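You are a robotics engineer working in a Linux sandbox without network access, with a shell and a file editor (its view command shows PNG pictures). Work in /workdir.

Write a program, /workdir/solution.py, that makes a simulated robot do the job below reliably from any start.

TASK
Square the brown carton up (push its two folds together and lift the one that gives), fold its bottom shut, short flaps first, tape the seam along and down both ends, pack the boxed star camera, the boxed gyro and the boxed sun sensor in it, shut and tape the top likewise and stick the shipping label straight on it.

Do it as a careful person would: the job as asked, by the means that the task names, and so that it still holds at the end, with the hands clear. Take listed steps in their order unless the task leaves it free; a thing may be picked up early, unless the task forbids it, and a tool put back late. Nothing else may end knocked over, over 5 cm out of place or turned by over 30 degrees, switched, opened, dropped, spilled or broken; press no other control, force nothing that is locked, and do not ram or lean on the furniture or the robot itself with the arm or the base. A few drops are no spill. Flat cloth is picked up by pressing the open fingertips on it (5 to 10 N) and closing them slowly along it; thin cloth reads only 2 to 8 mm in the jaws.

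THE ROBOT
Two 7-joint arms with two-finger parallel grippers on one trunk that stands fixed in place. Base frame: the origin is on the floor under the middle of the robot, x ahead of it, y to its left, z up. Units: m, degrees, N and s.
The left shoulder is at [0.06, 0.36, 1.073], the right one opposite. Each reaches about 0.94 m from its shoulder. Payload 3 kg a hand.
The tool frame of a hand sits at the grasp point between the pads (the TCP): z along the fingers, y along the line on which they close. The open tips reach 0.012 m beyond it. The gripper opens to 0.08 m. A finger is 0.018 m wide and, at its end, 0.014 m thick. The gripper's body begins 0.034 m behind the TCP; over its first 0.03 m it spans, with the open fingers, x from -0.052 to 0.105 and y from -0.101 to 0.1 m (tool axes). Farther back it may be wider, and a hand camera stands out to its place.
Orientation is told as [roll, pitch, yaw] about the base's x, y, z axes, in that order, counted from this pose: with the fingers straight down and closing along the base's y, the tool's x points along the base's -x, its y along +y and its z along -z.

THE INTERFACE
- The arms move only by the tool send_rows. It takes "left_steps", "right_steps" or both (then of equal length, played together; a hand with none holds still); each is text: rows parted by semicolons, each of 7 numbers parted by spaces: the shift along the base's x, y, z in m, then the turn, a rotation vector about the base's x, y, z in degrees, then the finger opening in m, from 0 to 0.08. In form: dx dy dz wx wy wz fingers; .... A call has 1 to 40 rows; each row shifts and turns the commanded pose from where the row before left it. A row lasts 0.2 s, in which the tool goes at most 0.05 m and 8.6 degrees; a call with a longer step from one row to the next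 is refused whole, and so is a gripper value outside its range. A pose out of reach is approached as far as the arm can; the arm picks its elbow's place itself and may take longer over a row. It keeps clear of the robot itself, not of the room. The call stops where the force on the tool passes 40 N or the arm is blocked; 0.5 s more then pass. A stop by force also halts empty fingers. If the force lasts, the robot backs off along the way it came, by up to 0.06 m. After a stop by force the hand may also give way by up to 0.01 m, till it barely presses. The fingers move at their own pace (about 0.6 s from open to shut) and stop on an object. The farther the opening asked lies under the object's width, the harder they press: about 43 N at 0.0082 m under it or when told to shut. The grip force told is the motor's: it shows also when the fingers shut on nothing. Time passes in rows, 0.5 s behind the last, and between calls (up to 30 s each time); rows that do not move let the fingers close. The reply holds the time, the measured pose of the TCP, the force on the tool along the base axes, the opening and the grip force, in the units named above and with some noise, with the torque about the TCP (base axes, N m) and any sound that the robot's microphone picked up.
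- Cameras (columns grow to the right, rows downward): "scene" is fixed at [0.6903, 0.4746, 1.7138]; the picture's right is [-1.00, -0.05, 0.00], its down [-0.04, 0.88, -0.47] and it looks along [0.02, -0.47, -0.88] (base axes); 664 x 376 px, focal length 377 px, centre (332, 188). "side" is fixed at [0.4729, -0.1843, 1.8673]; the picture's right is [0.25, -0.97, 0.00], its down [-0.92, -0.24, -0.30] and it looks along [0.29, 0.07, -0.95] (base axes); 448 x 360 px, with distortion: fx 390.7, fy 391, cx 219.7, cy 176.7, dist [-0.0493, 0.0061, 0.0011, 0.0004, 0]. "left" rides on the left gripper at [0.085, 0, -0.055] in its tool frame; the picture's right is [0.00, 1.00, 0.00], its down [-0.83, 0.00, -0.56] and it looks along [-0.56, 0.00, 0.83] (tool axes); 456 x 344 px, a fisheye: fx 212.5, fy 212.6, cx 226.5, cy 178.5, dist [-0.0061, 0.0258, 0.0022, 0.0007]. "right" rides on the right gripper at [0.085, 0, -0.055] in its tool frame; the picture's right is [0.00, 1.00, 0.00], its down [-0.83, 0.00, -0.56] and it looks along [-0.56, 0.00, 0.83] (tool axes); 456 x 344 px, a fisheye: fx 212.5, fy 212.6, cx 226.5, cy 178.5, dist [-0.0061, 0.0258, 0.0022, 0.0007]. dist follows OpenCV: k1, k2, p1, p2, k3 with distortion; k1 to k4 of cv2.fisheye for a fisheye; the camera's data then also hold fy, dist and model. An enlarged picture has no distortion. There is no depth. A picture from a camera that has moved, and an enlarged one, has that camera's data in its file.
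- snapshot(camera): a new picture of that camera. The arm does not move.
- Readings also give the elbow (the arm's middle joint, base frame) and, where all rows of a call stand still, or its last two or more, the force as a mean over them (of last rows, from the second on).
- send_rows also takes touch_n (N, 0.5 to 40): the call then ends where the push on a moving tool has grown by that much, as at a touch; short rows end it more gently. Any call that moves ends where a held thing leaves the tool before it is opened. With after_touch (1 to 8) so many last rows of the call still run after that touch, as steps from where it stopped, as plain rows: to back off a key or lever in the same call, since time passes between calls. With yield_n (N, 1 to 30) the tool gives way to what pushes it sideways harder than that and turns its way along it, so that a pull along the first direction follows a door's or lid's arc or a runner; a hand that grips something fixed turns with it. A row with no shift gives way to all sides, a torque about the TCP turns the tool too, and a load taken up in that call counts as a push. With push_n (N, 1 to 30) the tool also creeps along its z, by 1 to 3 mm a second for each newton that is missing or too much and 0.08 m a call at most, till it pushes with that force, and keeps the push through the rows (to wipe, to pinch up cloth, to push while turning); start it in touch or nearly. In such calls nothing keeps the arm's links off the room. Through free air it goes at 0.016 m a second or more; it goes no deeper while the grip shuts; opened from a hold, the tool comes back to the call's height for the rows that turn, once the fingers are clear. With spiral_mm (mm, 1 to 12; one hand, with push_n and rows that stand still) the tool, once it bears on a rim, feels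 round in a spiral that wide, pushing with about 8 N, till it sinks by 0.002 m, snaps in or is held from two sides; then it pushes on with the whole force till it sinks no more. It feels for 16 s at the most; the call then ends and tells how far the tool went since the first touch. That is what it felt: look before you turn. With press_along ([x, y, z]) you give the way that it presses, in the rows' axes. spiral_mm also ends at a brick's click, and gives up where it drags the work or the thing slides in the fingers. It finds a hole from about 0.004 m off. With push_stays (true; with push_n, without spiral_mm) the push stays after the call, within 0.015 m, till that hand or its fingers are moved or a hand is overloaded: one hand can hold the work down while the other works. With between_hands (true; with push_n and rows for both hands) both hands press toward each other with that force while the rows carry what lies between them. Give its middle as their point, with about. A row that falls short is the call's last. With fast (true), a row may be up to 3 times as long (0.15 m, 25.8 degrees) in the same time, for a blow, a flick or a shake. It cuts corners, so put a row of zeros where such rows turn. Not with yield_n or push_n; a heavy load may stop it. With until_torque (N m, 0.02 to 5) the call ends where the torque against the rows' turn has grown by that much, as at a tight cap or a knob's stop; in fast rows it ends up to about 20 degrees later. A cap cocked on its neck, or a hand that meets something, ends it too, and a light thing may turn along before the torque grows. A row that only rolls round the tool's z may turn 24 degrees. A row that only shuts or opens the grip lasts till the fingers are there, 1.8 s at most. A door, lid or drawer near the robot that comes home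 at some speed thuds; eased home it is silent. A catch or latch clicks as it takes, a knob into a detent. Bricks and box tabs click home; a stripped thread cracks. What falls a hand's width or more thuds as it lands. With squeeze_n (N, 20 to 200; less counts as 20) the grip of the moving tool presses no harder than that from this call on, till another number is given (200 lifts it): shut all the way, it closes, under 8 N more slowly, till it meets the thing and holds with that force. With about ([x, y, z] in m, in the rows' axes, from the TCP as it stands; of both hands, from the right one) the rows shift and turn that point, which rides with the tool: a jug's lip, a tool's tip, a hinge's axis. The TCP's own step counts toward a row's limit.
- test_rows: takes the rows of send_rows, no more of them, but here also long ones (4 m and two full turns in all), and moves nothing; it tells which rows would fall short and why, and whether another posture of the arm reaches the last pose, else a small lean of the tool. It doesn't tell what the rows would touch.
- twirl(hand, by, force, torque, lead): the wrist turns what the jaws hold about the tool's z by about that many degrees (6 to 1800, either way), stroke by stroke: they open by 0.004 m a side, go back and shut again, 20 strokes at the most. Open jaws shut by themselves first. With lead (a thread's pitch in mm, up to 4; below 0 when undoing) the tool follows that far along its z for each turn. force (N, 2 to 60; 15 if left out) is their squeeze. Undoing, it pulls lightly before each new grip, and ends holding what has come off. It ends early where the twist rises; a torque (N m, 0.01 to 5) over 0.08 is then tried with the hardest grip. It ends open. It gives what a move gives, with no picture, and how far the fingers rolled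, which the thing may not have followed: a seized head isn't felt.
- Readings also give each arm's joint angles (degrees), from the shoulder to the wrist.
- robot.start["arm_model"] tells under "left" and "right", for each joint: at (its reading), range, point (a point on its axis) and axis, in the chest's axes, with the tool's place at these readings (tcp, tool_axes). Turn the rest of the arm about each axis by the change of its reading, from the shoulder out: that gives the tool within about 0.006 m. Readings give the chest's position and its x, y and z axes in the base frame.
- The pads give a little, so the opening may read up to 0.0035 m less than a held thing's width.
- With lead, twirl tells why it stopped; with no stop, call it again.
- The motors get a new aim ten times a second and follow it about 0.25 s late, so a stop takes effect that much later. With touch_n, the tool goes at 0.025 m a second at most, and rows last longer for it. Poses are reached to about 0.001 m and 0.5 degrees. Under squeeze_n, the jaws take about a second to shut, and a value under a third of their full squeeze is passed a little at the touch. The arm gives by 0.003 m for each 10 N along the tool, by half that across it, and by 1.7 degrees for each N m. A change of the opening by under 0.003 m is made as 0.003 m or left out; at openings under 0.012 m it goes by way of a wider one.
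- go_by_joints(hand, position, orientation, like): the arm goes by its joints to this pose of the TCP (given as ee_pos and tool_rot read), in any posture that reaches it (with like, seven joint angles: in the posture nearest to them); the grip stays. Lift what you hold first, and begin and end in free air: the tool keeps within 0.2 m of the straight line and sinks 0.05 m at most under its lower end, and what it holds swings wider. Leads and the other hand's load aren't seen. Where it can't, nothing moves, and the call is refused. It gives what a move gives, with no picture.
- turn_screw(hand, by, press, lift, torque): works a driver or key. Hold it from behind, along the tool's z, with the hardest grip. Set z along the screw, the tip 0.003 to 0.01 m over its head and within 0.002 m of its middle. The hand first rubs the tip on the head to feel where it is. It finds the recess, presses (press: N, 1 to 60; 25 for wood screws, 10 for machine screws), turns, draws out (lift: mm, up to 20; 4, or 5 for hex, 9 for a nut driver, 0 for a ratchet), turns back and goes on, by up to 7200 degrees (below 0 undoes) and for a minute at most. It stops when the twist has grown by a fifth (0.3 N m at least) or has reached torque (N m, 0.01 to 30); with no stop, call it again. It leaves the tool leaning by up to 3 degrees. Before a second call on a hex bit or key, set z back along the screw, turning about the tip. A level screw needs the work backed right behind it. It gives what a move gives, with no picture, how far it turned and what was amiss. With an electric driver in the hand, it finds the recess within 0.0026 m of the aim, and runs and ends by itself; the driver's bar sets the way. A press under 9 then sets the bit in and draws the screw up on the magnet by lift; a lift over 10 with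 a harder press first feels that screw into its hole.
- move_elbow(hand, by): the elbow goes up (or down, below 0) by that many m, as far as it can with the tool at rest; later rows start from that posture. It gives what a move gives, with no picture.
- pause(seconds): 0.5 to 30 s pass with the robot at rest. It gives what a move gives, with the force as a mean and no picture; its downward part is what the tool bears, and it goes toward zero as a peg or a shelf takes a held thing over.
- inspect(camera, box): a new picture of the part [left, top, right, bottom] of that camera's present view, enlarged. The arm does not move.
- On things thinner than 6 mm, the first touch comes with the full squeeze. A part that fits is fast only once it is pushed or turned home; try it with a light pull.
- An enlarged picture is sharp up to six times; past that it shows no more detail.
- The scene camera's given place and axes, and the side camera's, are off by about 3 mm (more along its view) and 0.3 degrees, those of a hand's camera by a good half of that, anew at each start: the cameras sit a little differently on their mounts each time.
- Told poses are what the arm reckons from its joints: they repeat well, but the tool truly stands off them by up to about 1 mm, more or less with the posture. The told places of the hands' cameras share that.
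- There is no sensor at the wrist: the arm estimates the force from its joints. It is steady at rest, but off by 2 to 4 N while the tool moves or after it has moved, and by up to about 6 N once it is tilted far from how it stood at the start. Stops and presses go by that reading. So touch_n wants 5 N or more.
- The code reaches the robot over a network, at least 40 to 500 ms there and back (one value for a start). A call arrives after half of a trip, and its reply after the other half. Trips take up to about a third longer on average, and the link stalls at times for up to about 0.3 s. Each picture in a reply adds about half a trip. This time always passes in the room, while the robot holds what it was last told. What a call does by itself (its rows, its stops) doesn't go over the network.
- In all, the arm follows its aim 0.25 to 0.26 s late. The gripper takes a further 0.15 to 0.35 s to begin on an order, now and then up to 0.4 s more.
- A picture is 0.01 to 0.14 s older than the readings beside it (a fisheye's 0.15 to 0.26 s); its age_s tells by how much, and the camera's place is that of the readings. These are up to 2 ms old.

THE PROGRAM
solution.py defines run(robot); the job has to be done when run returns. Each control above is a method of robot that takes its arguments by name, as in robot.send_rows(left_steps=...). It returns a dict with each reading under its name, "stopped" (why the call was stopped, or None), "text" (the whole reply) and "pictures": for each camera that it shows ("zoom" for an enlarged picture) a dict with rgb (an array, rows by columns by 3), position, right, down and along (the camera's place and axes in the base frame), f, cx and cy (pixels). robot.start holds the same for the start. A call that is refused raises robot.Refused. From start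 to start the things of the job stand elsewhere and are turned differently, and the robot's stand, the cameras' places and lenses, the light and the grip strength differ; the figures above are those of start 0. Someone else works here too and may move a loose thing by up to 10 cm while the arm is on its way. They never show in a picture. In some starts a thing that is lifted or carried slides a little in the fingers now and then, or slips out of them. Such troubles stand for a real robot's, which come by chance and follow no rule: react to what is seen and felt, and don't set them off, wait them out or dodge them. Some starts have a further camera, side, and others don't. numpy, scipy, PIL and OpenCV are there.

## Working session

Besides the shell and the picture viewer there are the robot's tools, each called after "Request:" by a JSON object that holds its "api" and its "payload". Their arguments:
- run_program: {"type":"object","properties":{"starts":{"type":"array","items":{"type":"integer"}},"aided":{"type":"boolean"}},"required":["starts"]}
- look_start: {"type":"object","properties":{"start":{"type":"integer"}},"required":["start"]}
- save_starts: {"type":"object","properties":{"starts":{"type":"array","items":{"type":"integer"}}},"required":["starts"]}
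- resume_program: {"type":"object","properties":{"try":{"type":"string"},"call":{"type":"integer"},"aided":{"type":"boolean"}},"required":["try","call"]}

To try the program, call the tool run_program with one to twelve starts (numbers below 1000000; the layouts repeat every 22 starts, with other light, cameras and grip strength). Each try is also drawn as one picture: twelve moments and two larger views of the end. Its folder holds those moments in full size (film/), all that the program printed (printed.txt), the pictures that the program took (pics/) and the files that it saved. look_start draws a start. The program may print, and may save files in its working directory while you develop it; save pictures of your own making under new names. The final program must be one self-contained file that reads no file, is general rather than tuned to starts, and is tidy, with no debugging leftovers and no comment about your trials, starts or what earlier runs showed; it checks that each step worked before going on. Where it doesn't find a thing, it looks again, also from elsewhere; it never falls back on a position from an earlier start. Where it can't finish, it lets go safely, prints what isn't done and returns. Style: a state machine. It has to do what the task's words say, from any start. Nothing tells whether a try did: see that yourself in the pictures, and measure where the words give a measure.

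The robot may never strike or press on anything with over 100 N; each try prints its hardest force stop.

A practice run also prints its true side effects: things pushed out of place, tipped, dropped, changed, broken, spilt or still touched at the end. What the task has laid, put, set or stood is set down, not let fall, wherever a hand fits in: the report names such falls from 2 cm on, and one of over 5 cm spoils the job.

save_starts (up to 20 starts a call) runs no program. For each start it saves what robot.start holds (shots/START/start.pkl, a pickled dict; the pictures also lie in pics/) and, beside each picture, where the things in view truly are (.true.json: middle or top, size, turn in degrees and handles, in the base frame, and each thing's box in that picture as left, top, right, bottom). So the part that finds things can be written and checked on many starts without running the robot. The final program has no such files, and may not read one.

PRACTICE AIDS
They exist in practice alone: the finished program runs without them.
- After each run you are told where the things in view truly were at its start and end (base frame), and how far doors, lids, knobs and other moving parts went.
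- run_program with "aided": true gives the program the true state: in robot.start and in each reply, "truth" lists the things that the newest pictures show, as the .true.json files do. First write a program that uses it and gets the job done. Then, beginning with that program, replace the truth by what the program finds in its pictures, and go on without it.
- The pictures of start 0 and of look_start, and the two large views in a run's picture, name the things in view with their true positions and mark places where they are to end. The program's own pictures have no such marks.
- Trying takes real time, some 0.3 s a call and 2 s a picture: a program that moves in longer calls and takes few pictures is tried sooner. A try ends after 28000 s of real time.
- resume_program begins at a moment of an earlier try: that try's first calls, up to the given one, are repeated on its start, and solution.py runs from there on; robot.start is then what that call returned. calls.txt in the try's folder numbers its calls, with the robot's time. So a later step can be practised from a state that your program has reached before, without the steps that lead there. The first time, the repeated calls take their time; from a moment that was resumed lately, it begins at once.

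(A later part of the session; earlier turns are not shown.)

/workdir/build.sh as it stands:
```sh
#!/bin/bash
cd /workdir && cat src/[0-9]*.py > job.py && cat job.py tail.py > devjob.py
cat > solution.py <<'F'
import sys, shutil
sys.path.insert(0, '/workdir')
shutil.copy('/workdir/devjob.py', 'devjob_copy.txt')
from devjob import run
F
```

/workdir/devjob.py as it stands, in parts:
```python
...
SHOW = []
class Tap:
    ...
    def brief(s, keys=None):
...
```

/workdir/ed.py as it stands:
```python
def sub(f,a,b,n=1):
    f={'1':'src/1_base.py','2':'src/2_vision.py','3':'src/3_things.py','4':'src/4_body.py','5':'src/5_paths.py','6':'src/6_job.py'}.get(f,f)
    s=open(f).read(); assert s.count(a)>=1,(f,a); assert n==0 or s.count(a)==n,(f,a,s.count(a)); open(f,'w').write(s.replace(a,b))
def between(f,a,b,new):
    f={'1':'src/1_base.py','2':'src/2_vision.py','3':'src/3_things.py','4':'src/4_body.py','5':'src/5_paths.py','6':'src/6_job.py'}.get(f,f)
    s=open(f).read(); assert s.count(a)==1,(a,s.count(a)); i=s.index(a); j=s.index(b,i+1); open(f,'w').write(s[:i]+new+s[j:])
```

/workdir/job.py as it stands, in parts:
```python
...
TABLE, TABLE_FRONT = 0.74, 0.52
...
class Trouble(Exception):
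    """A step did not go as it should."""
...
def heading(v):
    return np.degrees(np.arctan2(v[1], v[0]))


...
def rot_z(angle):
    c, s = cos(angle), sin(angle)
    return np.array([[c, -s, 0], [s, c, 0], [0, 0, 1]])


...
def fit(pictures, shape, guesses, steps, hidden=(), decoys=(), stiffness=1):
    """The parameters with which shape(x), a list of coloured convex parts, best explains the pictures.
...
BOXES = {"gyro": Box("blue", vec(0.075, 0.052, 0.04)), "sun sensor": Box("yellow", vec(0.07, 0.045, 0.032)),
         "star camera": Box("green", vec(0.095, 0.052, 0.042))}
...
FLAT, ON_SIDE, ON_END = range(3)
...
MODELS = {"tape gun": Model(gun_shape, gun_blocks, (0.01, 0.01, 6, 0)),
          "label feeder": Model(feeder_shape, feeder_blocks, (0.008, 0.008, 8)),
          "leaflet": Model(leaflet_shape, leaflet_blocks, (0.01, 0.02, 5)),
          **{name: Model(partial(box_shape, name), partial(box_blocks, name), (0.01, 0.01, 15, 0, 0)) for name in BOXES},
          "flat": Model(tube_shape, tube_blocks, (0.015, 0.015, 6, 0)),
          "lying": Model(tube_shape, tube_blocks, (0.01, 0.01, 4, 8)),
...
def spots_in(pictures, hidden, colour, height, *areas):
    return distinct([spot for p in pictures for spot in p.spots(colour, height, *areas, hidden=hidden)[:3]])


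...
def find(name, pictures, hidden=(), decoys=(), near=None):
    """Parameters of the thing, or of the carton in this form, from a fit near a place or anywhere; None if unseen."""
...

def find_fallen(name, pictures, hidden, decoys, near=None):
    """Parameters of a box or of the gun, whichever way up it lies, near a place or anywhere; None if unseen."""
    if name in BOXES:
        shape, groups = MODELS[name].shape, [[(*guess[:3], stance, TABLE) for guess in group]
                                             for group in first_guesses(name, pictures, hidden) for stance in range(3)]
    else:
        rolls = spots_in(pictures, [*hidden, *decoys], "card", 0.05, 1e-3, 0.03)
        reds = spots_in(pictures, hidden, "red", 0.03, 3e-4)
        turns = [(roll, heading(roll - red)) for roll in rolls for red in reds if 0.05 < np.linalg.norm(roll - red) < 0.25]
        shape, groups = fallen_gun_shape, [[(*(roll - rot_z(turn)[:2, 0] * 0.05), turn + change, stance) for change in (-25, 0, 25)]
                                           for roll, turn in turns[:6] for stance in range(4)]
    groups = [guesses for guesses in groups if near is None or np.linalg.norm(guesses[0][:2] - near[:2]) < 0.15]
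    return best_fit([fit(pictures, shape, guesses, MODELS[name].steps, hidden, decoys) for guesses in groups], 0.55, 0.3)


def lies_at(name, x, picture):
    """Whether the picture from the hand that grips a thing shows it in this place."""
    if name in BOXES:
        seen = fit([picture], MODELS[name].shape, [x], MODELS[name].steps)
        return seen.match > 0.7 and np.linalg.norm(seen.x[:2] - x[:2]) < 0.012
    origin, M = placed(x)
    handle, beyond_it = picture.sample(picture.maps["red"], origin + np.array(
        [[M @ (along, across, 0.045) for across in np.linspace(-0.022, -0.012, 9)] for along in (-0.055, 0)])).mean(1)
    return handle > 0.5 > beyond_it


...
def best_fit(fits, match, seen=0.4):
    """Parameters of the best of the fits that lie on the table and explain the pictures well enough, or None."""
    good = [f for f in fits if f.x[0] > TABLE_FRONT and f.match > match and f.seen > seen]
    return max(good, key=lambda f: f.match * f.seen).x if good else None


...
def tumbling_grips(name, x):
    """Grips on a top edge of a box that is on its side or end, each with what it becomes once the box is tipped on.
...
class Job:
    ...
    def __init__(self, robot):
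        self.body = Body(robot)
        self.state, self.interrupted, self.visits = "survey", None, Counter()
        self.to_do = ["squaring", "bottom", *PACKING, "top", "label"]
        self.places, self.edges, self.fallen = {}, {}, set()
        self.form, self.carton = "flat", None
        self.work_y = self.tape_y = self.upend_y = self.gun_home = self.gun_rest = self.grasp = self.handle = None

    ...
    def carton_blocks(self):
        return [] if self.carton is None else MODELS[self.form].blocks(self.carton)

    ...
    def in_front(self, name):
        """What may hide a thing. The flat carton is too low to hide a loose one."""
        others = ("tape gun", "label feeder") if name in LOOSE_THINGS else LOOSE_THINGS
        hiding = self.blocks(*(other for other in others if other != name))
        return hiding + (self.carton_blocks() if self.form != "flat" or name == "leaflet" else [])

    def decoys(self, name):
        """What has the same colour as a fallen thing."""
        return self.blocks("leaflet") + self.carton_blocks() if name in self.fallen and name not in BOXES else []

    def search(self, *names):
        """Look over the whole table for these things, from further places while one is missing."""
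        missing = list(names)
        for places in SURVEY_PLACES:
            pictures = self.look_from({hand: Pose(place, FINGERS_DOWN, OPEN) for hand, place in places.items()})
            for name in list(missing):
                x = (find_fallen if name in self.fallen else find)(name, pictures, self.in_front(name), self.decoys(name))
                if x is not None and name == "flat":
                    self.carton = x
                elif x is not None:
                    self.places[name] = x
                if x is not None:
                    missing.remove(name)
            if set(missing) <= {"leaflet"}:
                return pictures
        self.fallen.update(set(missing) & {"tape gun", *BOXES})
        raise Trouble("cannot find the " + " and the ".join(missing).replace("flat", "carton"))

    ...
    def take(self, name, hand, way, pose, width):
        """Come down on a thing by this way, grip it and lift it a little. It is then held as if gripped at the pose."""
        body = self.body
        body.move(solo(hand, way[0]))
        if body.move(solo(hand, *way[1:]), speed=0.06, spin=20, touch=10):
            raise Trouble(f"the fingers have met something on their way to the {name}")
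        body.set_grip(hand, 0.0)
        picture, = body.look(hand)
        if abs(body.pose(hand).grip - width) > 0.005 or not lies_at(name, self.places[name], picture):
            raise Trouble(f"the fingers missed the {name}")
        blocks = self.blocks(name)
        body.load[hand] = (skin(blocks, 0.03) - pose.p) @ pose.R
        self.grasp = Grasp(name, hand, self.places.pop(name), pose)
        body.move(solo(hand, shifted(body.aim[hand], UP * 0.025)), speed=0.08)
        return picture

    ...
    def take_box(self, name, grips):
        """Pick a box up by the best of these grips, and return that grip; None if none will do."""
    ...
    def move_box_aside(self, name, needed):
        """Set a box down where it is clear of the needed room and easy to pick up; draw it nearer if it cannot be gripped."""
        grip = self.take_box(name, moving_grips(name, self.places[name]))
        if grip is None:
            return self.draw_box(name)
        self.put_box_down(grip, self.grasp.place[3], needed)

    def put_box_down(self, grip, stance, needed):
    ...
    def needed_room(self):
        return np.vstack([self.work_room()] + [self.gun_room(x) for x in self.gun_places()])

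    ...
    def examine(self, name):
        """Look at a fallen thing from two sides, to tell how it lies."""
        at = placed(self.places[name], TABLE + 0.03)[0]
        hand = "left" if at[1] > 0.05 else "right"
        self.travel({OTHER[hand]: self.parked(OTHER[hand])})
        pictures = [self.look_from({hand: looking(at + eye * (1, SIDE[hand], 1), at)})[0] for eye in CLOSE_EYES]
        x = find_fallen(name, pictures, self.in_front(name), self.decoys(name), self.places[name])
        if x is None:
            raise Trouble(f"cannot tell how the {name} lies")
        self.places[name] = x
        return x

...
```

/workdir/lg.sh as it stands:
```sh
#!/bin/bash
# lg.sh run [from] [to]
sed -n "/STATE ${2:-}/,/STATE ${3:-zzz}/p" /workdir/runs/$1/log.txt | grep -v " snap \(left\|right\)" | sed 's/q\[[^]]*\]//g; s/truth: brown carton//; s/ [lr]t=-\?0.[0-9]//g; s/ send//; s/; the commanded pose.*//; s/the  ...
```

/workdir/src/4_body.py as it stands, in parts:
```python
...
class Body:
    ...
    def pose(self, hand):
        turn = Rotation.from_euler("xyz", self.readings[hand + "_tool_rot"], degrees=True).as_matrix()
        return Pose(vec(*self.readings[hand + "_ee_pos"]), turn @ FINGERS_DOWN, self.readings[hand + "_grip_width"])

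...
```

```bash
cd /workdir && cat src/2_vision.py && W=230 ./lg.sh 070_start33 | tail -60
```

```text
# ---------------------------------------------------------------- seeing

def ramp(x, middle, width):
    return np.clip((x - middle) / width + 0.5, 0, 1)


class Picture:
    """One picture of a hand camera, with a map from 0 to 1 for each colour of interest."""

    def __init__(self, data, hidden, white=None):
        self.rgb = cv2.GaussianBlur(np.asarray(data["rgb"], np.float32), (0, 0), 0.6)
        self.eye = np.array(data["position"], float)
        self.axes = nearest_rotation(np.column_stack([data["right"], data["down"], data["along"]]))
        self.focal, self.centre = vec(data["f"], data.get("fy", data["f"])), vec(data["cx"], data["cy"])
        self.fisheye = data.get("model") == "fisheye"
        self.dist = np.array(data["dist"], float) if data.get("dist") is not None else np.zeros(5)
        self.hidden = hidden
        self.white = self.table_colour() if white is None else white
        self.maps = self.colour_maps()

    def project(self, points):
        """Pixel places of points, with the pixels' middles at whole numbers."""
        x, y, z = np.moveaxis((points - self.eye) @ self.axes, -1, 0)
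        k, r = self.dist, np.hypot(x, y) + 1e-12
        if self.fisheye:
            t = np.arctan2(r, z)
            scale = t * (1 + k[0] * t ** 2 + k[1] * t ** 4 + k[2] * t ** 6 + k[3] * t ** 8) / r
        else:
            z = z.clip(1e-3)
            scale = (1 + k[0] * (r / z) ** 2 + k[1] * (r / z) ** 4) / z
        return np.stack([x * scale, y * scale], -1) * self.focal + self.centre - 0.5

    def sample(self, image, points):
        """The image's values at a grid of points, zero outside the picture."""
        uv = self.project(points).astype(np.float32)
        return cv2.remap(image, uv[..., 0], uv[..., 1], cv2.INTER_LINEAR)

    def table_colour(self):
        colours = self.sample(self.rgb, table_grid(0.55, 0.88, -0.55, 0.55, 0.01)).reshape(-1, 3)
        plain = (colours.max(1) > 60) & (colours.min(1) > 0.7 * colours.max(1))
        return np.median(colours[plain], axis=0)

    def colour_maps(self):
        r, g, b = np.moveaxis((self.rgb + 2) / (self.white + 2), -1, 0)
        greenness, warmth = (2 * g - r - b) / (r + g + b), (r - b) / (r + b)
        lit = (self.rgb.max(2) > 12).astype(np.float32)
        maps = {"red": ramp(-greenness, 0.135, 0.1) * (warmth > 0.08),
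                "green": ramp(greenness, 0.11, 0.08) * (g > r) * (g > b),
                "yellow": ramp(greenness, 0.075, 0.05) * (r >= g) * (warmth > 0.12),
                "blue": ramp(-warmth, 0.21, 0.1) * (b > g)}
        vivid = cv2.dilate(np.max(list(maps.values()), axis=0).astype(np.float32), np.ones((3, 3)))
        maps["card"] = ramp(warmth, 0.12, 0.08) * (1 - vivid)
        maps["dark"] = ramp(-(r + g + b) / 3, -0.62, 0.2) * ramp(-warmth, -0.03, 0.06) * (1 - vivid)
        maps["paper"] = 1 - ramp(warmth, 0.11, 0.08) * (1 - maps["red"])
        maps = {name: (m * lit).astype(np.float32) for name, m in maps.items()}
        for name in ("green", "yellow", "blue"):
            maps[name] = filled(maps[name])
        maps["vivid"] = np.max([maps[name] for name in ("red", "green", "yellow", "blue")], axis=0)
        maps["lit"], maps["warmth"] = cv2.erode(lit, np.ones((5, 5))), warmth.astype(np.float32)
        return maps

    def spots(self, colour, height, least_area, most_area=1.0, hidden=()):
        """Places of the colour's patches over the table, taken to lie at this height, the largest first."""
        step = 0.004
        grid = table_grid(0.46, 1.1, -0.72, 0.66, step) + UP * height
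        patches = (self.sample(self.maps[colour], grid) > 0.5) & ~hits(self.eye, grid, [*self.hidden, *hidden])
        _, _, stats, middles = cv2.connectedComponentsWithStats(patches.astype(np.uint8))
        areas = stats[1:, cv2.CC_STAT_AREA] * step ** 2
        return [grid[int(middles[1 + i, 1]), int(middles[1 + i, 0]), :2] for i in np.argsort(-areas)
                if least_area <= areas[i] <= most_area]


def table_grid(x0, x1, y0, y1, step):
    x, y = np.meshgrid(np.arange(x0, x1, step), np.arange(y0, y1, step))
    return np.stack([x, y, np.full_like(x, TABLE)], -1)


def filled(colour_map):
    """The map with each patch filled out to its convex outline, so that a box's white sticker counts too."""
    patches = cv2.morphologyEx((colour_map > 0.5).astype(np.uint8), cv2.MORPH_CLOSE, np.ones((3, 3)))
    inside = np.zeros_like(patches)
    for outline in cv2.findContours(patches, cv2.RETR_EXTERNAL, cv2.CHAIN_APPROX_SIMPLE)[0]:
        cv2.fillConvexPoly(inside, cv2.convexHull(outline), 1)
    return np.maximum(colour_map, cv2.erode(inside, np.ones((3, 3))))


def hits(eye, points, blocks, margin=0.003):
    """Whether the rays from the eye through the points meet any of the blocks."""
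    hit = np.zeros(points.shape[:-1], bool)
    rays = (points - eye).astype(np.float32)
    for b in blocks:
        origin, per = (eye - b.centre) @ b.R, 1 / (rays @ b.R.astype(np.float32) + 1e-9)
        middle, span = -origin.astype(np.float32) * per, (b.half + margin).astype(np.float32) * np.abs(per)
        enter, leave = middle - span, middle + span
        enter = np.maximum(np.maximum(enter[..., 0], enter[..., 1]), enter[..., 2])
        hit |= np.minimum(np.minimum(leave[..., 0], leave[..., 1]), leave[..., 2]) > np.maximum(enter, 0)
    return hit


class Solid(list):
    """Parts of a thing that may be seen from any side, and so are painted from the farthest to the nearest."""


class Window:
    """The part of a picture round a thing, as a pinhole view that scores outlines drawn into it.

    A pixel scores +1 for a colour that it has, -1 for one that it lacks, and 0 where something else is in the way.
    """

    SIZE = 240

    def __init__(self, picture, middle, radius, colours, hidden, decoys):
        distance = np.linalg.norm(middle - picture.eye)
        self.eye, self.axes = picture.eye, axes_from((middle - picture.eye) / distance, picture.axes[:, 1] + 1e-3)
        reach = min(radius / np.sqrt(max(distance ** 2 - radius ** 2, 1e-6)), 1.5)
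        self.focal = self.SIZE / 2 / reach
        self.pixel = distance / self.focal
        u, v = np.meshgrid(*[np.arange(self.SIZE) - self.SIZE / 2] * 2)
        points = self.eye + np.stack([u, v, np.full_like(u, self.focal)], -1) @ self.axes.T * self.pixel

        def covered(blocks):
            coarse = hits(self.eye, points[::2, ::2], blocks).astype(np.uint8)
            return cv2.resize(cv2.dilate(coarse, np.ones((2, 2))), u.shape, interpolation=cv2.INTER_NEAREST) > 0

        known = (picture.sample(picture.maps["lit"], points) > 0.9) & ~covered(picture.hidden + hidden)
        vivid, decoy = picture.sample(picture.maps["vivid"], points), covered(decoys)
        self.scores = {}
        for colour in colours:
            has = picture.sample(picture.maps[colour], points)
            score = (2 * has - 1) * known * (1 - (vivid - has).clip(0))
            score[decoy] = score[decoy].clip(None, 0)
            self.scores[colour] = cv2.GaussianBlur(score.astype(np.float32), (0, 0), 1.0)

    def masks(self, parts):
        """Where each colour shows when the convex parts are painted in their order."""
        if isinstance(parts, Solid):
            parts = sorted(parts, key=lambda part: -np.linalg.norm(part[1].mean(0) - self.eye))
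        seen = (np.vstack([points for _, points in parts]) - self.eye) @ self.axes
        uv = (seen[:, :2] / seen[:, 2:].clip(0.01) * self.focal + self.SIZE / 2).clip(-2000, 2000)
        uv, first = np.rint(uv * 16).astype(np.int32), 0
        canvas, numbers = np.zeros((self.SIZE, self.SIZE), np.uint8), {c: i + 1 for i, c in enumerate(self.scores)}
        for colour, points in parts:
            cv2.fillConvexPoly(canvas, cv2.convexHull(uv[first:first + len(points)]), numbers.get(colour, 0), shift=4)
            first += len(points)
        return {colour: canvas == number for colour, number in numbers.items()}

    def score(self, parts):
        return sum(self.scores[c][mask].sum() for c, mask in self.masks(parts).items()) * self.pixel ** 2

    def agreement(self, parts):
        """Areas that agree with the outline, that disagree in and just round it, and of the whole outline."""
        right = wrong = whole = 0
        for colour, mask in self.masks(parts).items():
            score = self.scores[colour]
            around = (cv2.dilate(mask.astype(np.uint8), np.ones((21, 21))) > 0) & ~mask
            right += score[mask].clip(0).sum()
            wrong += score[around].clip(0).sum() - score[mask].clip(None, 0).sum()
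            whole += mask.sum()
        return vec(right, wrong, whole) * self.pixel ** 2


Fit = namedtuple("Fit", "x match seen")


def climb(value, x, steps, halvings):
    """Pattern search for the greatest value near x."""
    x, steps = np.array(x, float), np.array(steps, float)
    best = value(x)
    for _ in range(halvings):
        for _ in range(12):
            before = x
            for move in np.diag(steps)[steps > 0]:
                for trial in (x + move, x - move):
                    if (v := value(trial)) > best:
                        x, best = trial, v
                        break
            if x is before:
                break
            if (v := value(2 * x - before)) > best:
                x, best = 2 * x - before, v
        steps = steps / 2
    return best, x


def fit(pictures, shape, guesses, steps, hidden=(), decoys=(), stiffness=1):
    """The parameters with which shape(x), a list of coloured convex parts, best explains the pictures.

    The stiffer a parameter, the more evidence it takes to move it from the first guess.
    """
    def windows(xs, margin):
        parts = [part for x in xs for part in shape(x)]
        points = np.vstack([p for _, p in parts])
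        middle = (points.min(0) + points.max(0)) / 2
        radius = np.linalg.norm(points - middle, axis=1).max() + margin
        colours = sorted({c for c, _ in parts if c})
        return [Window(p, middle, radius, colours, list(hidden), list(decoys)) for p in pictures]

    def valuer(views, guess):
        expected = np.where(np.greater(stiffness, 1), guesses[0], guess)

        def value(x):
            parts = shape(x)
            return sum(w.score(parts) for w in views) - 3e-6 * (np.abs(x - expected) * stiffness / steps.clip(1e-9)).sum()
        return value

    guesses, steps = np.array(guesses, float), np.array(steps, float)
    views = windows(guesses, 0.04)
    x = max((climb(valuer(views, g), g, steps, 3) for g in guesses), key=lambda found: found[0])[1]
    views = windows([x], 0.015)
    x = climb(valuer(views, x), x, steps / 4, 5)[1]
    areas = np.array([w.agreement(shape(x)) for w in views])
    right, wrong, _ = areas.sum(0)
    return Fit(x, right / (right + wrong + 1e-9), (areas[:, 0] / (areas[:, 2] + 1e-9)).max())


class Outline:
    """The edge of a held thing's colour as the hand's camera saw it at the grip, to tell how it has slipped since."""

    STEPS = vec(0.004, 0.004, 4)
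    STIFFNESS = vec(0.17, 0.17, 0.03)

    def __init__(self, picture, pose, colour, part):
        self.colour = colour
        self.tool = Pose((pose.p - picture.eye) @ picture.axes, picture.axes.T @ pose.R, 0)
        points = skin([part._replace(half=part.half + 0.003)], 0.0015)
        depths = self.depths(picture, self.edges(picture), points)
        on_edge = np.abs(depths) < 0.8
        self.points, self.gripped = (points[on_edge] - pose.p) @ pose.R, depths[on_edge]

    def edges(self, picture):
        """How many pixels deep each pixel lies in the colour, below zero outside it."""
        inside = (picture.maps[self.colour] > 0.5).astype(np.uint8)
        return cv2.distanceTransform(inside, cv2.DIST_L2, 5) - cv2.distanceTransform(1 - inside, cv2.DIST_L2, 5)

    @staticmethod
    def depths(picture, edges, points):
        lit, depths = (picture.sample(image, points[None])[0] for image in (picture.maps["lit"], edges))
        return np.where((lit > 0.99) & ~hits(picture.eye, points, picture.hidden, 0.002), depths, np.nan)

    def slip(self, picture):
        """The thing's shift along the tool's x and z and its turn between the pads; None if it is not seen there."""
        edges = self.edges(picture)
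        pose = Pose(picture.eye + picture.axes @ self.tool.p, picture.axes @ self.tool.R, 0)

        def value(slip):
            held = slipped(pose, slip)
            errors = self.depths(picture, edges, held.p + self.points @ held.R.T) - self.gripped
            return -np.nan_to_num(np.log1p(errors ** 2), nan=1.5).mean() - np.abs(slip / self.STEPS) @ self.STIFFNESS

        guesses = itertools.product((0,), (0, -0.006, 0.006), (0, -6, 6, -15, 15))
        best, slip = max((climb(value, guess, self.STEPS, 6) for guess in guesses), key=lambda found: found[0])
        return slip if best > -2.4 else None
 [456 783s] free_hands:2055 paus
 [457 784s] free_hands:2060 | L [0.5497 0.4192 1.0996] F[ 1 1 -2] g0.0797 
 [458 786s] free_hands:2060 | R [ 0.7334 -0.4753 0.7864] F[ 0 -1 1] g0.0668 
 [459 787s] free_hands:2060 | L [0.5496 0.4196 1.1449] F[ 0 1 -1] g0.0797 | R [ 0.7328 -0.4867 0.8274] F[-1 -1 0] g0.0668 
 [460 790s] free_hands:2060 | L [0.5495 0.4194 1.1447] F[ 0 1 -2] g0.0797 | R [ 0.7324 -0.4869 1.0713] F[-2 0 0] g0.0668 
 [461 793s] look_from:1407 | L [0.5362 0.2157 1.1395] F[ 1 0 -2] g0.0797 | R [ 0.5363 -0.212 1.1405] F[-1 0 -1] g0.0798 
 [462 796s] look_from:1409 go_b | R [ 0.5373 -0.2119 1.1405] F[-1 -2 0] g0.0798 
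 find top: [ 0.6217 0.0013 -2.875 3.6562 5.375 0.5 -27.6875 -35.9375] fits [(0.94, 0.84)] [0.542, 0.0, 0.792] y87.0 t90 rt=1.4 ft=-34.7 lw=87.5 bt=-34.4 lb=89.9 rb=89.9
 [465 799s] look_from:1407 | L [0.6707 0.2703 1.0998] F[ 0 1 -2] g0.0797 | R [ 0.6707 -0.2206 1.0995] F[ 0 1 -1] g0.0798 
 find_fallen tape gun: [ 0.8039 -0.3349 0.0041 0. ] fits [(0.9, 0.77, [0.804, -0.335, 0.004, 0.0]), (0.54, 0.54, [0.867, -0.353, 123.451, 0.0]), (0.39, 0.58, [0.806, -0.334, 21.285, 1.0]), (0.39, 0.5, [0.802, -0.334, 13.379, 3.0])
 find_fallen star camera: [ 0.7365 -0.4282 84.8438 1. 0.74 ] fits [(0.94, 0.82, [0.737, -0.428, 84.844, 1.0, 0.74]), (0.94, 0.81, [0.739, -0.436, 86.25, 0.0, 0.74]), (0.76, 0.77, [0.728, -0.42, 80.859, 2.0, 0.74])] truth: star cam
STATE set_right call 467 t=799 wall=543
 [468 804s] travel:1403 | L [0.5502 0.4199 1.0993] F[ 0 0 -1] g0.0797 
 [469 806s] look_from:1407 | R [ 0.6641 -0.5491 0.9797] F[ 0 -2 0] g0.0798 
 [471 810s] look_from:1407 | R [ 0.698 -0.4049 0.978 ] F[-2 -1 -2] g0.0798 
 find_fallen star camera: [ 0.7349 -0.4348 86.9531 1. 0.74 ] fits [(0.96, 0.89, [0.735, -0.435, 86.953, 1.0, 0.74]), (0.95, 0.85, [0.738, -0.436, 84.375, 0.0, 0.74]), (0.73, 0.75, [0.729, -0.436, 93.75, 2.0, 0.74])] truth: star ca
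 [473 812s] travel:1403 | L [0.5498 0.4196 1.0996] F[ 1 2 -2] g0.0797 
 [474 816s] travel:1403 | R [ 0.733 -0.4769 0.8757] F[-2 1 1] g0.0638 
 find star camera: [ 0.7344 -0.4337 87.1875 1. 0.74 ] fits [(0.91, 0.74)] truth: star camera [0.735, -0.439, 0.761] y87.0 t0
 [476 817s] take:1479 | R [ 0.732 -0.4751 0.8312] F[-1 0 0] g0.0638 
 [0.542, 0.0, 0.792] y87.0 t90 star camera [0.735, -0.439, 0.761] y87.0 t0 red tape gun [0.801, -0.336, 0.769] y0.0 t0 lw=87.5 rt=1.4 lb=89.9
 [477 819s] take:1480 | R [ 0.7323 -0.475 0.7864] F[-1 0 1] g0.0638 
 [0.542, 0.0, 0.792] y87.0 t90 star camera [0.735, -0.439, 0.761] y87.0 t0 red tape gun [0.801, -0.336, 0.769] y0.0 t0 lw=87.5 rt=1.4 lb=89.9
 [478 821s] take:1482 | R [ 0.7323 -0.4751 0.7867] F[0 0 1] g0.0519 
 [0.542, 0.0, 0.792] y87.0 t90 star camera [0.734, -0.439, 0.761] y87.0 t0 red tape gun [0.801, -0.336, 0.769] y0.0 t0 lw=87.5 rt=1.4 lb=89.9
set_right: the fingers missed the star camera
STATE recover call 479 t=821 wall=564
 [480 823s] free_hands:2055 paus
 [481 824s] free_hands:2060 | L [0.5498 0.4197 1.0996] F[ 0 1 -2] g0.0797 
 [482 826s] free_hands:2060 | R [ 0.7323 -0.4751 0.7867] F[0 0 1] g0.067 
 [483 827s] free_hands:2060 | L [0.5496 0.4195 1.145 ] F[ 1 2 -3] g0.0797 | R [ 0.7322 -0.4865 0.8286] F[ 0 0 -2] g0.067 
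 [484 830s] free_hands:2060 | L [0.5497 0.4193 1.145 ] F[-1 2 -1] g0.0797 | R [ 0.7316 -0.4869 1.0706] F[-2 0 0] g0.067 
 [485 833s] look_from:1407 | L [0.5364 0.2151 1.1397] F[1 0 0] g0.0797 | R [ 0.5366 -0.212 1.1408] F[0 0 0] g0.08 
 find top: [ 0.6217 0.0013 -2.875 3.6875 5.5625 0.5 -27.6875 -36.3125] fits [(0.94, 0.84)] [0.542, 0.0, 0.792] y87.0 t90 rt=1.4 ft=-34.7 lw=87.5 bt=-34.4 lb=89.9 rb=89.9
 [488 836s] look_from:1407 | L [0.6698 0.271 1.0995] F[1 2 1] g0.0797 | R [ 0.6696 -0.2206 1.0999] F[1 1 0] g0.08 
 find_fallen tape gun: [ 0.8033 -0.3346 0.2637 0. ] fits [(0.9, 0.77, [0.803, -0.335, 0.264, 0.0]), (0.55, 0.55, [0.868, -0.351, 125.866, 0.0]), (0.39, 0.58, [0.806, -0.334, 20.576, 1.0]), (0.39, 0.5, [0.801, -0.334, 13.076, 3.0])
 find_fallen star camera: [ 0.7357 -0.4286 83.4375 1. 0.74 ] fits [(0.94, 0.82, [0.736, -0.429, 83.438, 1.0, 0.74]), (0.94, 0.81, [0.739, -0.437, 86.25, 0.0, 0.74]), (0.75, 0.77, [0.725, -0.42, 84.609, 2.0, 0.74])] truth: star cam
STATE set_right call 490 t=836 wall=585
 [491 840s] travel:1403 | L [0.5495 0.419 1.1003] F[ 1 3 -2] g0.0797 
 [492 843s] look_from:1407 | R [ 0.6635 -0.5489 0.9784] F[ 0 0 -1] g0.08 
 [494 847s] look_from:1407 | R [ 0.6976 -0.4061 0.9792] F[-1 0 -1] g0.08 
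 find_fallen star camera: [ 0.7336 -0.4351 86.7188 1. 0.74 ] fits [(0.96, 0.89, [0.734, -0.435, 86.719, 1.0, 0.74]), (0.94, 0.84, [0.737, -0.436, 84.844, 0.0, 0.74]), (0.73, 0.75, [0.729, -0.436, 93.75, 2.0, 0.74])] truth: star ca
 [496 848s] travel:1403 | L [0.5493 0.4192 1.1002] F[ 0 1 -2] g0.0797 
 [497 852s] travel:1403 | R [ 0.7303 -0.4764 0.876 ] F[-2 -1 1] g0.064 
 find star camera: [ 0.7335 -0.434 86.7188 1. 0.74 ] fits [(0.91, 0.75)] truth: star camera [0.734, -0.439, 0.761] y87.0 t0
 [499 854s] take:1479 | R [ 0.7312 -0.4756 0.8306] F[-1 -1 0] g0.064 
 [0.542, 0.0, 0.792] y87.0 t90 star camera [0.734, -0.439, 0.761] y87.0 t0 red tape gun [0.801, -0.336, 0.769] y0.0 t0 lw=87.5 rt=1.4 lb=89.9
 [500 856s] take:1480 | R [ 0.7315 -0.4753 0.7857] F[-1 0 1] g0.064 
 [0.542, 0.0, 0.792] y87.0 t90 star camera [0.734, -0.439, 0.761] y87.0 t0 red tape gun [0.801, -0.336, 0.769] y0.0 t0 lw=87.5 rt=1.4 lb=89.9
 [501 858s] take:1482 | R [ 0.7314 -0.4757 0.786 ] F[-1 -1 0] g0.0517 
 [0.542, 0.0, 0.792] y87.0 t90 star camera [0.734, -0.439, 0.761] y86.0 t0 red tape gun [0.801, -0.336, 0.769] y0.0 t0 lw=87.5 rt=1.4 lb=89.9
set_right: the fingers missed the star camera
STATE recover call 502 t=858 wall=606
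 [503 860s] free_hands:2055 paus
 [504 861s] free_hands:2060 | L [0.5496 0.419 1.1002] F[ 0 2 -3] g0.0797 
 [505 863s] free_hands:2060 | R [ 0.7314 -0.4755 0.786 ] F[-1 0 0] g0.0668 
 [506 865s] free_hands:2060 | L [0.5496 0.4191 1.1451] F[ 0 0 -2] g0.0797 | R [ 0.731 -0.4869 0.8279] F[-1 0 -1] g0.0668 
 [507 868s] free_hands:2060 | L [0.5499 0.419 1.1452] F[ 0 2 -2] g0.0797 | R [ 0.7312 -0.4872 1.0706] F[-2 -1 -1] g0.0668 
 [508 869s] travel:1403 | L [0.5497 0.419 1.1452] F[ 0 2 -2] g0.0797 | R [ 0.7307 -0.4869 1.0707] F[-2 0 0] g0.0668 
Not done: star camera, top, label
```

```bash
cd /workdir && python3 - <<'E'
from ed import *
between('3','def find_fallen(','def lies_at(','''def find_fallen(name, pictures, hidden, decoys, stances, near=None):
    """Parameters of a box or of the gun that lies in any of these stances, near a place or anywhere; None if unseen."""
    if name in BOXES:
        shape, groups = MODELS[name].shape, [[(*guess[:3], stance, TABLE) for guess in group]
                                             for group in first_guesses(name, pictures, hidden) for stance in stances]
    else:
        rolls = spots_in(pictures, [*hidden, *decoys], "card", 0.05, 1e-3, 0.03)
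        reds = spots_in(pictures, hidden, "red", 0.03, 3e-4)
        turns = [(roll, heading(roll - red)) for roll in rolls for red in reds if 0.05 < np.linalg.norm(roll - red) < 0.25]
        shape, groups = fallen_gun_shape, [[(*(roll - rot_z(turn)[:2, 0] * 0.05), turn + change, stance) for change in (-25, 0, 25)]
                                           for roll, turn in turns[:6] for stance in stances]
    groups = [guesses for guesses in groups if near is None or np.linalg.norm(guesses[0][:2] - near[:2]) < 0.15]
    fits = [fit(pictures, shape, guesses, MODELS[name].steps, hidden, decoys) for guesses in groups]
    if name in BOXES:  # On its side a box has nearly its flat outline, and it comes to lie so far less often.
        fits = [f._replace(seen=f.seen * 0.85) if f.x[3] == ON_SIDE else f for f in fits]
    return best_fit(fits, 0.55, 0.3)


''')
sub('6','''        self.places, self.edges, self.fallen = {}, {}, set()
''','''        self.places, self.edges, self.fallen, self.ruled_out = {}, {}, set(), {}
''')
sub('6','''    def decoys(self, name):
        """What has the same colour as a fallen thing."""
        return self.blocks("leaflet") + self.carton_blocks() if name in self.fallen and name not in BOXES else []
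''','''    def locate(self, name, pictures, near=None):
        """Find a thing anywhere on the table; a fallen one in any stance that the fingers have not ruled out."""
        if name not in self.fallen:
            return find(name, pictures, self.in_front(name))
        decoys = [] if name in BOXES else self.blocks("leaflet") + self.carton_blocks()
        stances = [stance for stance in range(3 if name in BOXES else 4) if stance != self.ruled_out.get(name)]
        return find_fallen(name, pictures, self.in_front(name), decoys, stances, near)
''')
sub('6','''                x = (find_fallen if name in self.fallen else find)(name, pictures, self.in_front(name), self.decoys(name))
''','''                x = self.locate(name, pictures)
''')
sub('6','''        x = find_fallen(name, pictures, self.in_front(name), self.decoys(name), self.places[name])
''','''        x = self.locate(name, pictures, self.places[name])
''')
sub('6','''        if abs(body.pose(hand).grip - width) > 0.005 or not lies_at(name, self.places[name], picture):
            raise Trouble(f"the fingers missed the {name}")
        blocks = self.blocks(name)
''','''        felt = body.pose(hand).grip
        if abs(felt - width) > 0.005 and name in BOXES and np.abs(BOXES[name].size[1:] - felt).min() < 0.003:
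            self.fallen.add(name)
            self.ruled_out[name] = self.places[name][3]
            raise Trouble(f"the {name} lies on another face")
        if abs(felt - width) > 0.005 or not lies_at(name, self.places[name], picture):
            raise Trouble(f"the fingers missed the {name}")
        self.ruled_out.pop(name, None)
        blocks = self.blocks(name)
''')
E
grep -n "decoys(" src/*.py mock.py mc.py
cat > exp3.py <<'E'
DONE=set()
def untumble(job,name,to):
    x=job.places[name].copy(); x[3]=to
    inv={a:b for b,a in tumbling_grips(name,x).items()}
    grip=job.take_box(name,list(inv)+[g._replace(turn=180) for g in inv])
    print('UNTUMBLE',name,to,grip)
    if grip is None: return False
    job.put_box_down(inv[grip._replace(turn=0)],to,job.needed_room()); return True
def hook(job):
    if job.state=='pack' and job.to_do[0] not in DONE:
        name=job.to_do[0]; DONE.add(name); SHOW[:]=[name]
        try:
            for to in STANCES[name]:
                if not untumble(job,name,to):
                    job.move_box_aside(name,job.needed_room()); untumble(job,name,to)
        except Trouble as e: print('EXP trouble',e)
        job.fallen.add(name); job.interrupted='pack'; job.state='recover'; print('LEFT',name,TAP.brief((name,)))
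    return job.state=='fold_short_flaps'
E
cat > cfg.py <<'E'
RESUME=['067_start33/state_189.pkl']
WATCH=('take','set_down','tumble','draw','drop','put_on')
STANCES={'gyro':(2,1),'sun sensor':(2,1),'star camera':(2,1)}
exec(open('/workdir/exp3.py').read())
E
./build.sh; python3 -c "import devjob"; cat src/4_body.py
```

```text
# ---------------------------------------------------------------- moving

FULL_SQUEEZE = 200


class Knock(Trouble):
    """An arm has run into something, which is not to be repeated often."""


def trouble_from(stop):
    return Knock(stop) if "limit" in stop or "blocked" in stop else Trouble(stop)


def solo(hand, *poses):
    return [{hand: pose} for pose in poses]


def both_shifted(step, up=0.0, outward=0.0):
    return {hand: shifted(pose, UP * up + LEFT * SIDE[hand] * outward) for hand, pose in step.items()}


class Body:
    """The robot. A step of a move gives a pose for one hand or for both."""

    ROW_TIME = 0.2
    SAFE_HEIGHT = 1.07

    def __init__(self, robot):
        self.robot, self.readings = robot, dict(robot.start)
        self.arms = {hand: Arm(robot.start, hand) for hand in HANDS}
        self.aim = {hand: gripping(self.pose(hand), OPEN) for hand in HANDS}
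        self.load = {hand: np.empty((0, 3)) for hand in HANDS}
        self.white, self.heard, self.squeeze = {}, "", FULL_SQUEEZE

    def pose(self, hand):
        turn = Rotation.from_euler("xyz", self.readings[hand + "_tool_rot"], degrees=True).as_matrix()
        return Pose(vec(*self.readings[hand + "_ee_pos"]), turn @ FINGERS_DOWN, self.readings[hand + "_grip_width"])

    def joints(self, hand):
        return vec(*self.readings[hand + "_joint angles"])

    def force(self, hand):
        return vec(*self.readings[hand + "_force"])

    def blocks(self, hand):
        return hand_blocks(self.pose(hand)) + self.arms[hand].link_blocks(self.joints(hand))

    def wait(self, seconds):
        self.readings.update(self.robot.pause(seconds=seconds))

    def look(self, *hands):
        return [self.picture(hand, self.robot.snapshot(camera=hand)["pictures"][hand]) for hand in hands]

    def picture(self, hand, data):
        picture = Picture(data, hand_blocks(self.pose(hand), camera=False) + self.blocks(OTHER[hand]),
                          self.white.get(hand))
        self.white[hand] = picture.white
        return picture

    def move(self, steps, speed=0.24, spin=42, dwell=0, touch=None, squeeze=FULL_SQUEEZE):
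        """Go straight from step to step. With touch, tell whether a push of that many newtons ended the move."""
        paths = {hand: [self.aim[hand]] for hand in HANDS if any(hand in step for step in steps)}
        for step in steps:
            ends = {hand: step.get(hand, path[-1]) for hand, path in paths.items()}
            n = max(strides(paths[h][-1], ends[h], speed * self.ROW_TIME, spin * self.ROW_TIME) for h in paths)
            for hand, path in paths.items():
                path += divided(path[-1], ends[hand], n)
        for path in paths.values():
            path += path[-1:] * dwell
        for first in range(0, len(path) - 1, 40):
            if self.send({hand: path[first:first + 41] for hand, path in paths.items()}, touch, squeeze):
                return True
        return False

    def persist(self, steps, **how):
        """A move that must not be left half way: after one knock, it goes on slowly from where the hands are."""
        try:
            self.move(steps, **how)
        except Knock:
            distances = [sum(np.linalg.norm(pose.p - self.aim[hand].p) for hand, pose in step.items()) for step in steps]
            self.move(steps[np.argmin(distances):], speed=0.03)

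    def holds(self, hand):
        return len(self.load[hand]) > 0

    def send(self, paths, touch, squeeze):
        def row(hand, a, b):
            return " ".join(f"{v:.5f}" for v in (*(b.p - a.p), *rot_vector(b.R @ a.R.T), 0 if self.holds(hand) else b.grip))

        rows = {hand + "_steps": "; ".join(map(partial(row, hand), path, path[1:])) for hand, path in paths.items()}
        limits = {"touch_n": touch, "squeeze_n": squeeze if squeeze != self.squeeze else None}
        reply = self.robot.send_rows(**rows, **{name: limit for name, limit in limits.items() if limit})
        self.squeeze = squeeze
        self.readings.update(reply)
        self.heard = " ".join(line for line in reply["text"].splitlines() if line.startswith("heard"))
        self.aim.update({hand: path[-1] for hand, path in paths.items()})
        short = any(np.linalg.norm(self.pose(hand).p - self.aim[hand].p) > 0.025 for hand in paths)
        if not reply["stopped"] and not short:
            return False
        self.aim = {hand: gripping(self.pose(hand), self.aim[hand].grip) for hand in HANDS}
        if touch and "as much as was asked" in (reply["stopped"] or ""):
            return True
        raise trouble_from(reply["stopped"] or "a pose is out of reach")

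    def set_grip(self, hand, grip):
        self.move(solo(hand, gripping(self.aim[hand], grip)), dwell=3)

    def let_go(self, hand, opening):
        self.load[hand] = np.empty((0, 3))
        self.set_grip(hand, opening)

    def back_off(self):
        """Free the hands from whatever they touch and raise them. A hand that holds something goes straight up."""
        for hand in HANDS:
            if not self.holds(hand):
                self.set_grip(hand, min(self.pose(hand).grip + 0.015, OPEN))
        self.move([{hand: shifted(aim, UP * 0.025 - aim.R[:, 2] * (0 if self.holds(hand) else 0.02))
                    for hand, aim in self.aim.items()}], speed=0.05)
        self.move([{hand: self.arms[hand].lifted(aim, self.SAFE_HEIGHT) for hand, aim in self.aim.items()}], speed=0.12)

    def go_by_joints(self, hand, pose, like, splits=3):
        """Go to the pose in a posture like this one; in two legs where the tool would dip or the robot finds no way."""
        arm = self.arms[hand]
        postures = np.linspace(self.joints(hand), like, 13)
        heights = [arm.forward(q)[0][2] for q in postures]
        level = min(heights[0], heights[-1])
        if splits < 2 or min(heights) > level - 0.03:
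            try:
                return self.swing_to(hand, pose, like)
            except self.robot.Refused:
                if not splits:
                    raise
        self.go_by_joints(hand, arm.lifted(Pose(*arm.forward(postures[6])[:2], 0), level), postures[6], splits - 1)
        self.go_by_joints(hand, pose, like, splits - 1)

    def swing_to(self, hand, pose, like):
        angles = Rotation.from_matrix(pose.R @ FINGERS_DOWN).as_euler("xyz", degrees=True)
        reply = self.robot.go_by_joints(hand=hand, position=pose.p.tolist(), orientation=angles.tolist(),
                                        like=[float(a) for a in like])
        self.readings.update(reply)
        arrived = not reply["stopped"] and strides(self.pose(hand), pose, 0.004, 2) == 1
        self.aim[hand] = gripping(pose if arrived else self.pose(hand), self.aim[hand].grip)
        if reply["stopped"]:
            raise trouble_from(reply["stopped"])

    def swept(self, hand, poses):
        return np.vstack([hand_points(poses)] + [pose.p + self.load[hand] @ pose.R.T for pose in poses])

    def route(self, hand, goal, obstacles):
        """Three poses that lead to the goal, as low as is clear of the obstacles."""
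        start, arm = self.aim[hand], self.arms[hand]
        needed = min(0.03, clearance(self.swept(hand, [start, goal]), obstacles)) - 0.004
        for height in (0, 0.92, 0.97, 1.02, 1.07, 1.12):
            route = [arm.lifted(start, height), arm.lifted(goal, height), goal]
            if clearance(self.swept(hand, densely([start, *route])), obstacles) >= needed:
                break
        return route

    def low_route(self, hand, goal, obstacles):
        """Poses that carry a thing to the goal, no higher over the table and the obstacles than it has to be."""
        start, arm = self.aim[hand], self.arms[hand]
        way, overreach = densely([start, goal], 0.035, 12), max(map(arm.overreach, (start, goal)))

        def over(pose, up):
            return arm.drawn_in(shifted(pose, UP * up), overreach)

        def is_clear(pose):
            points = self.swept(hand, [pose])
            return points[:, 2].min() > TABLE + 0.035 and clearance(points, obstacles) > 0.025

        ups = [next((up for up in np.arange(0, 0.3, 0.012) if is_clear(over(pose, up))), 0.3) for pose in way]
        return [over(pose, max(up - 0.03 * max(abs(i - j) - 1, 0) for j, up in enumerate(ups)))
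                for i, pose in enumerate(way)] + [goal]

    def travel(self, goals, obstacles, like=None):
        """Bring the hands to their goals through free air, by the joints where rows would end in a poor posture."""
        routes = {}
        for hand, goal in goals.items():
            arm, plan = self.arms[hand], self.low_route if self.holds(hand) else self.route
            route = plan(hand, goal, obstacles)
            best = arm.posture(goal) if like is None else arm.inverse(goal, like, ease=0)
            if best is None:
                raise Trouble("a pose is out of reach")
            reached = arm.follow(self.joints(hand), route)
            if reached is None or like is not None or arm.strain(reached) > arm.strain(best) + 2:
                self.change_posture(hand, goal, best)
                route = plan(hand, goal, obstacles)
            routes[hand] = route
        self.move([{hand: pose for hand, pose in zip(routes, poses) if pose} for poses in itertools.zip_longest(*routes.values())])
        self.aim.update({hand: gripping(self.pose(hand), goal.grip) for hand, goal in goals.items()})

    def change_posture(self, hand, goal, posture):
        """High above the table, go by the joints to a pose from which rows lead to the goal in this posture."""
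        def ways_aloft(pose, q):
            for outward in (0.25, 0.1, -1):
                x, y, z = pose.p
                aloft = Pose(vec(min(x, 0.72), SIDE[hand] * max(SIDE[hand] * y, outward), max(z, self.SAFE_HEIGHT)), *pose[1:])
                way = [arm.lifted(pose, 0.95), arm.drawn_in(aloft)]
                reached = arm.follow(q, way)
                if reached is not None:
                    return way, reached
            return [arm.lifted(pose, 1.0)], q

        arm = self.arms[hand]
        self.move(solo(hand, *ways_aloft(self.aim[hand], self.joints(hand))[0]))
        way, like = ways_aloft(goal, posture)
        self.go_by_joints(hand, way[-1], like)

    def keep_posture(self, hand, like=None):
        """Where the arm has drifted from its best posture, or from the one asked for, bring it back in place."""
        arm, pose, q = self.arms[hand], self.aim[hand], self.joints(hand)
        best = arm.posture(pose) if like is None else arm.inverse(pose, like, ease=0)
        if best is not None and (arm.strain(q) > arm.strain(best) + 1.5 if like is None else np.abs(q - best).max() > 20):
            self.go_by_joints(hand, pose, best)
```

Request:
{"api": "resume_program", "payload": {"try": "067_start33", "call": 189, "aided": true}}

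```text
start 33: the program ran to its end; ended at 947 s after 347 calls; force stops 0; side effects: none; picture: runs/071_start33/film.png
truly, at the start (base frame, m): brown carton middle [0.737, 0.115, 0.742], turned -90.0 degrees; boxed star camera middle [0.705, -0.443, 0.761], turned 97.0 degrees; brown carton inside top [0.692, 0.115, 0.818], turned -90.0 degrees; boxed gyro middle [0.738, 0.281, 0.76], turned -35.0 degrees; boxed sun sensor middle [0.914, 0.247, 0.756], turned -46.0 degrees; shipping label middle [0.792, 0.43, 0.815], turned -90.0 degrees; brown carton back bottom flap middle [0.648, -0.035, 0.751], turned to 0.0 degrees (shut 90.0, open 0.0); brown carton left bottom flap middle [0.652, 0.15, 0.748], turned to 0.0 degrees (shut 90.0, open 0.0); brown carton back wall middle [0.737, -0.035, 0.751], turned to 178.0 degrees (shut 90.0, open 0.0); label feeder middle [0.818, 0.43, 0.777], turned -90.0 degrees; red tape gun middle [0.751, -0.248, 0.769], turned 5.0 degrees; brown carton left wall middle [0.737, 0.15, 0.748], turned to 2.0 degrees (shut 90.0, open 0.0); brown carton front bottom flap middle [0.648, 0.115, 0.742], turned to 0.0 degrees (shut 90.0, open 0.0); brown carton back top flap middle [0.826, -0.035, 0.751], turned to 0.0 degrees (shut 90.0, open 0.0); brown carton left top flap middle [0.822, 0.15, 0.748], turned to 0.0 degrees (shut 90.0, open 0.0); brown carton front top flap middle [0.826, 0.115, 0.742], turned to 0.0 degrees (shut 90.0, open 0.0)
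truly, at the end (base frame, m): brown carton middle [0.544, 0.0, 0.792], turned 87.0 degrees; boxed star camera middle [0.64, 0.0, 0.804], turned -3.0 degrees; brown carton inside top [0.62, -0.004, 0.748], turned 87.0 degrees; boxed sun sensor middle [0.589, 0.003, 0.762], turned 87.0 degrees; shipping label middle [0.792, 0.43, 0.815], turned -90.0 degrees; brown carton left top flap middle [0.615, -0.113, 0.877], turned to 0.0 degrees (shut 90.0, open 0.0); brown carton right top flap middle [0.626, 0.11, 0.877], turned to 1.4 degrees (shut 90.0, open 0.0); brown carton front top flap middle [0.522, 0.001, 0.874], turned to -34.7 degrees (shut 90.0, open 0.0); brown carton left wall middle [0.615, -0.113, 0.792], turned to 87.5 degrees (shut 90.0, open 0.0); brown carton right wall middle [0.626, 0.111, 0.792], turned to 87.5 degrees (shut 90.0, open 0.0); brown carton back top flap middle [0.719, -0.003, 0.875], turned to -34.4 degrees (shut 90.0, open 0.0); brown carton left bottom flap middle [0.615, -0.074, 0.746], turned to 89.9 degrees (shut 90.0, open 0.0); brown carton right bottom flap middle [0.626, 0.073, 0.746], turned to 89.9 degrees (shut 90.0, open 0.0); brown carton back wall middle [0.697, -0.002, 0.792], turned to 92.5 degrees (shut 90.0, open 0.0)
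truly, parts that move: brown carton back bottom flap turns from 90 (shut) to 0 (open) degrees: 0 at the start, 0 to 90.1 on the way, 90 at the end; brown carton left bottom flap turns from 90 (shut) to 0 (open) degrees: 0 at the start, 0 to 90 on the way, 89.9 at the end; brown carton back wall turns from 90 (shut) to 0 (open) degrees: 178 at the start, 92.5 to 178 on the way, 92.5 at the end; brown carton left wall turns from 90 (shut) to 0 (open) degrees: 2 at the start, 2 to 87.5 on the way, 87.5 at the end; brown carton front bottom flap turns from 90 (shut) to 0 (open) degrees: 0 at the start, 0 to 90.3 on the way, 90.2 at the end; brown carton back top flap turns from 90 (shut) to 0 (open) degrees: 0 at the start, -34.5 to 0 on the way, -34.4 at the end; brown carton left top flap turns from 90 (shut) to 0 (open) degrees: 0 at the start, 0 to 0 on the way, 0 at the end; brown carton front top flap turns from 90 (shut) to 0 (open) degrees: 0 at the start, -39.6 to 0 on the way, -34.7 at the end
last state fold_short_flaps t=946
UNTUMBLE gyro 2 BoxGrip(hand='left', turn=0, lean=-35, overhang=0.0315, roll=0)
UNTUMBLE gyro 1 BoxGrip(hand='left', turn=0, lean=-35, overhang=0.019999999999999997, roll=0)
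LEFT gyro truth: gyro [0.579, 0.416, 0.766] y90.0 t90
UNTUMBLE sun sensor 2 BoxGrip(hand='left', turn=0, lean=55, overhang=-0.029000000000000005, roll=0)
UNTUMBLE sun sensor 1 BoxGrip(hand='left', turn=180, lean=-35, overhang=0.0165, roll=0)
LEFT sun sensor truth: sun sensor [0.7, 0.589, 0.762] y-45.0 t90
UNTUMBLE star camer
```

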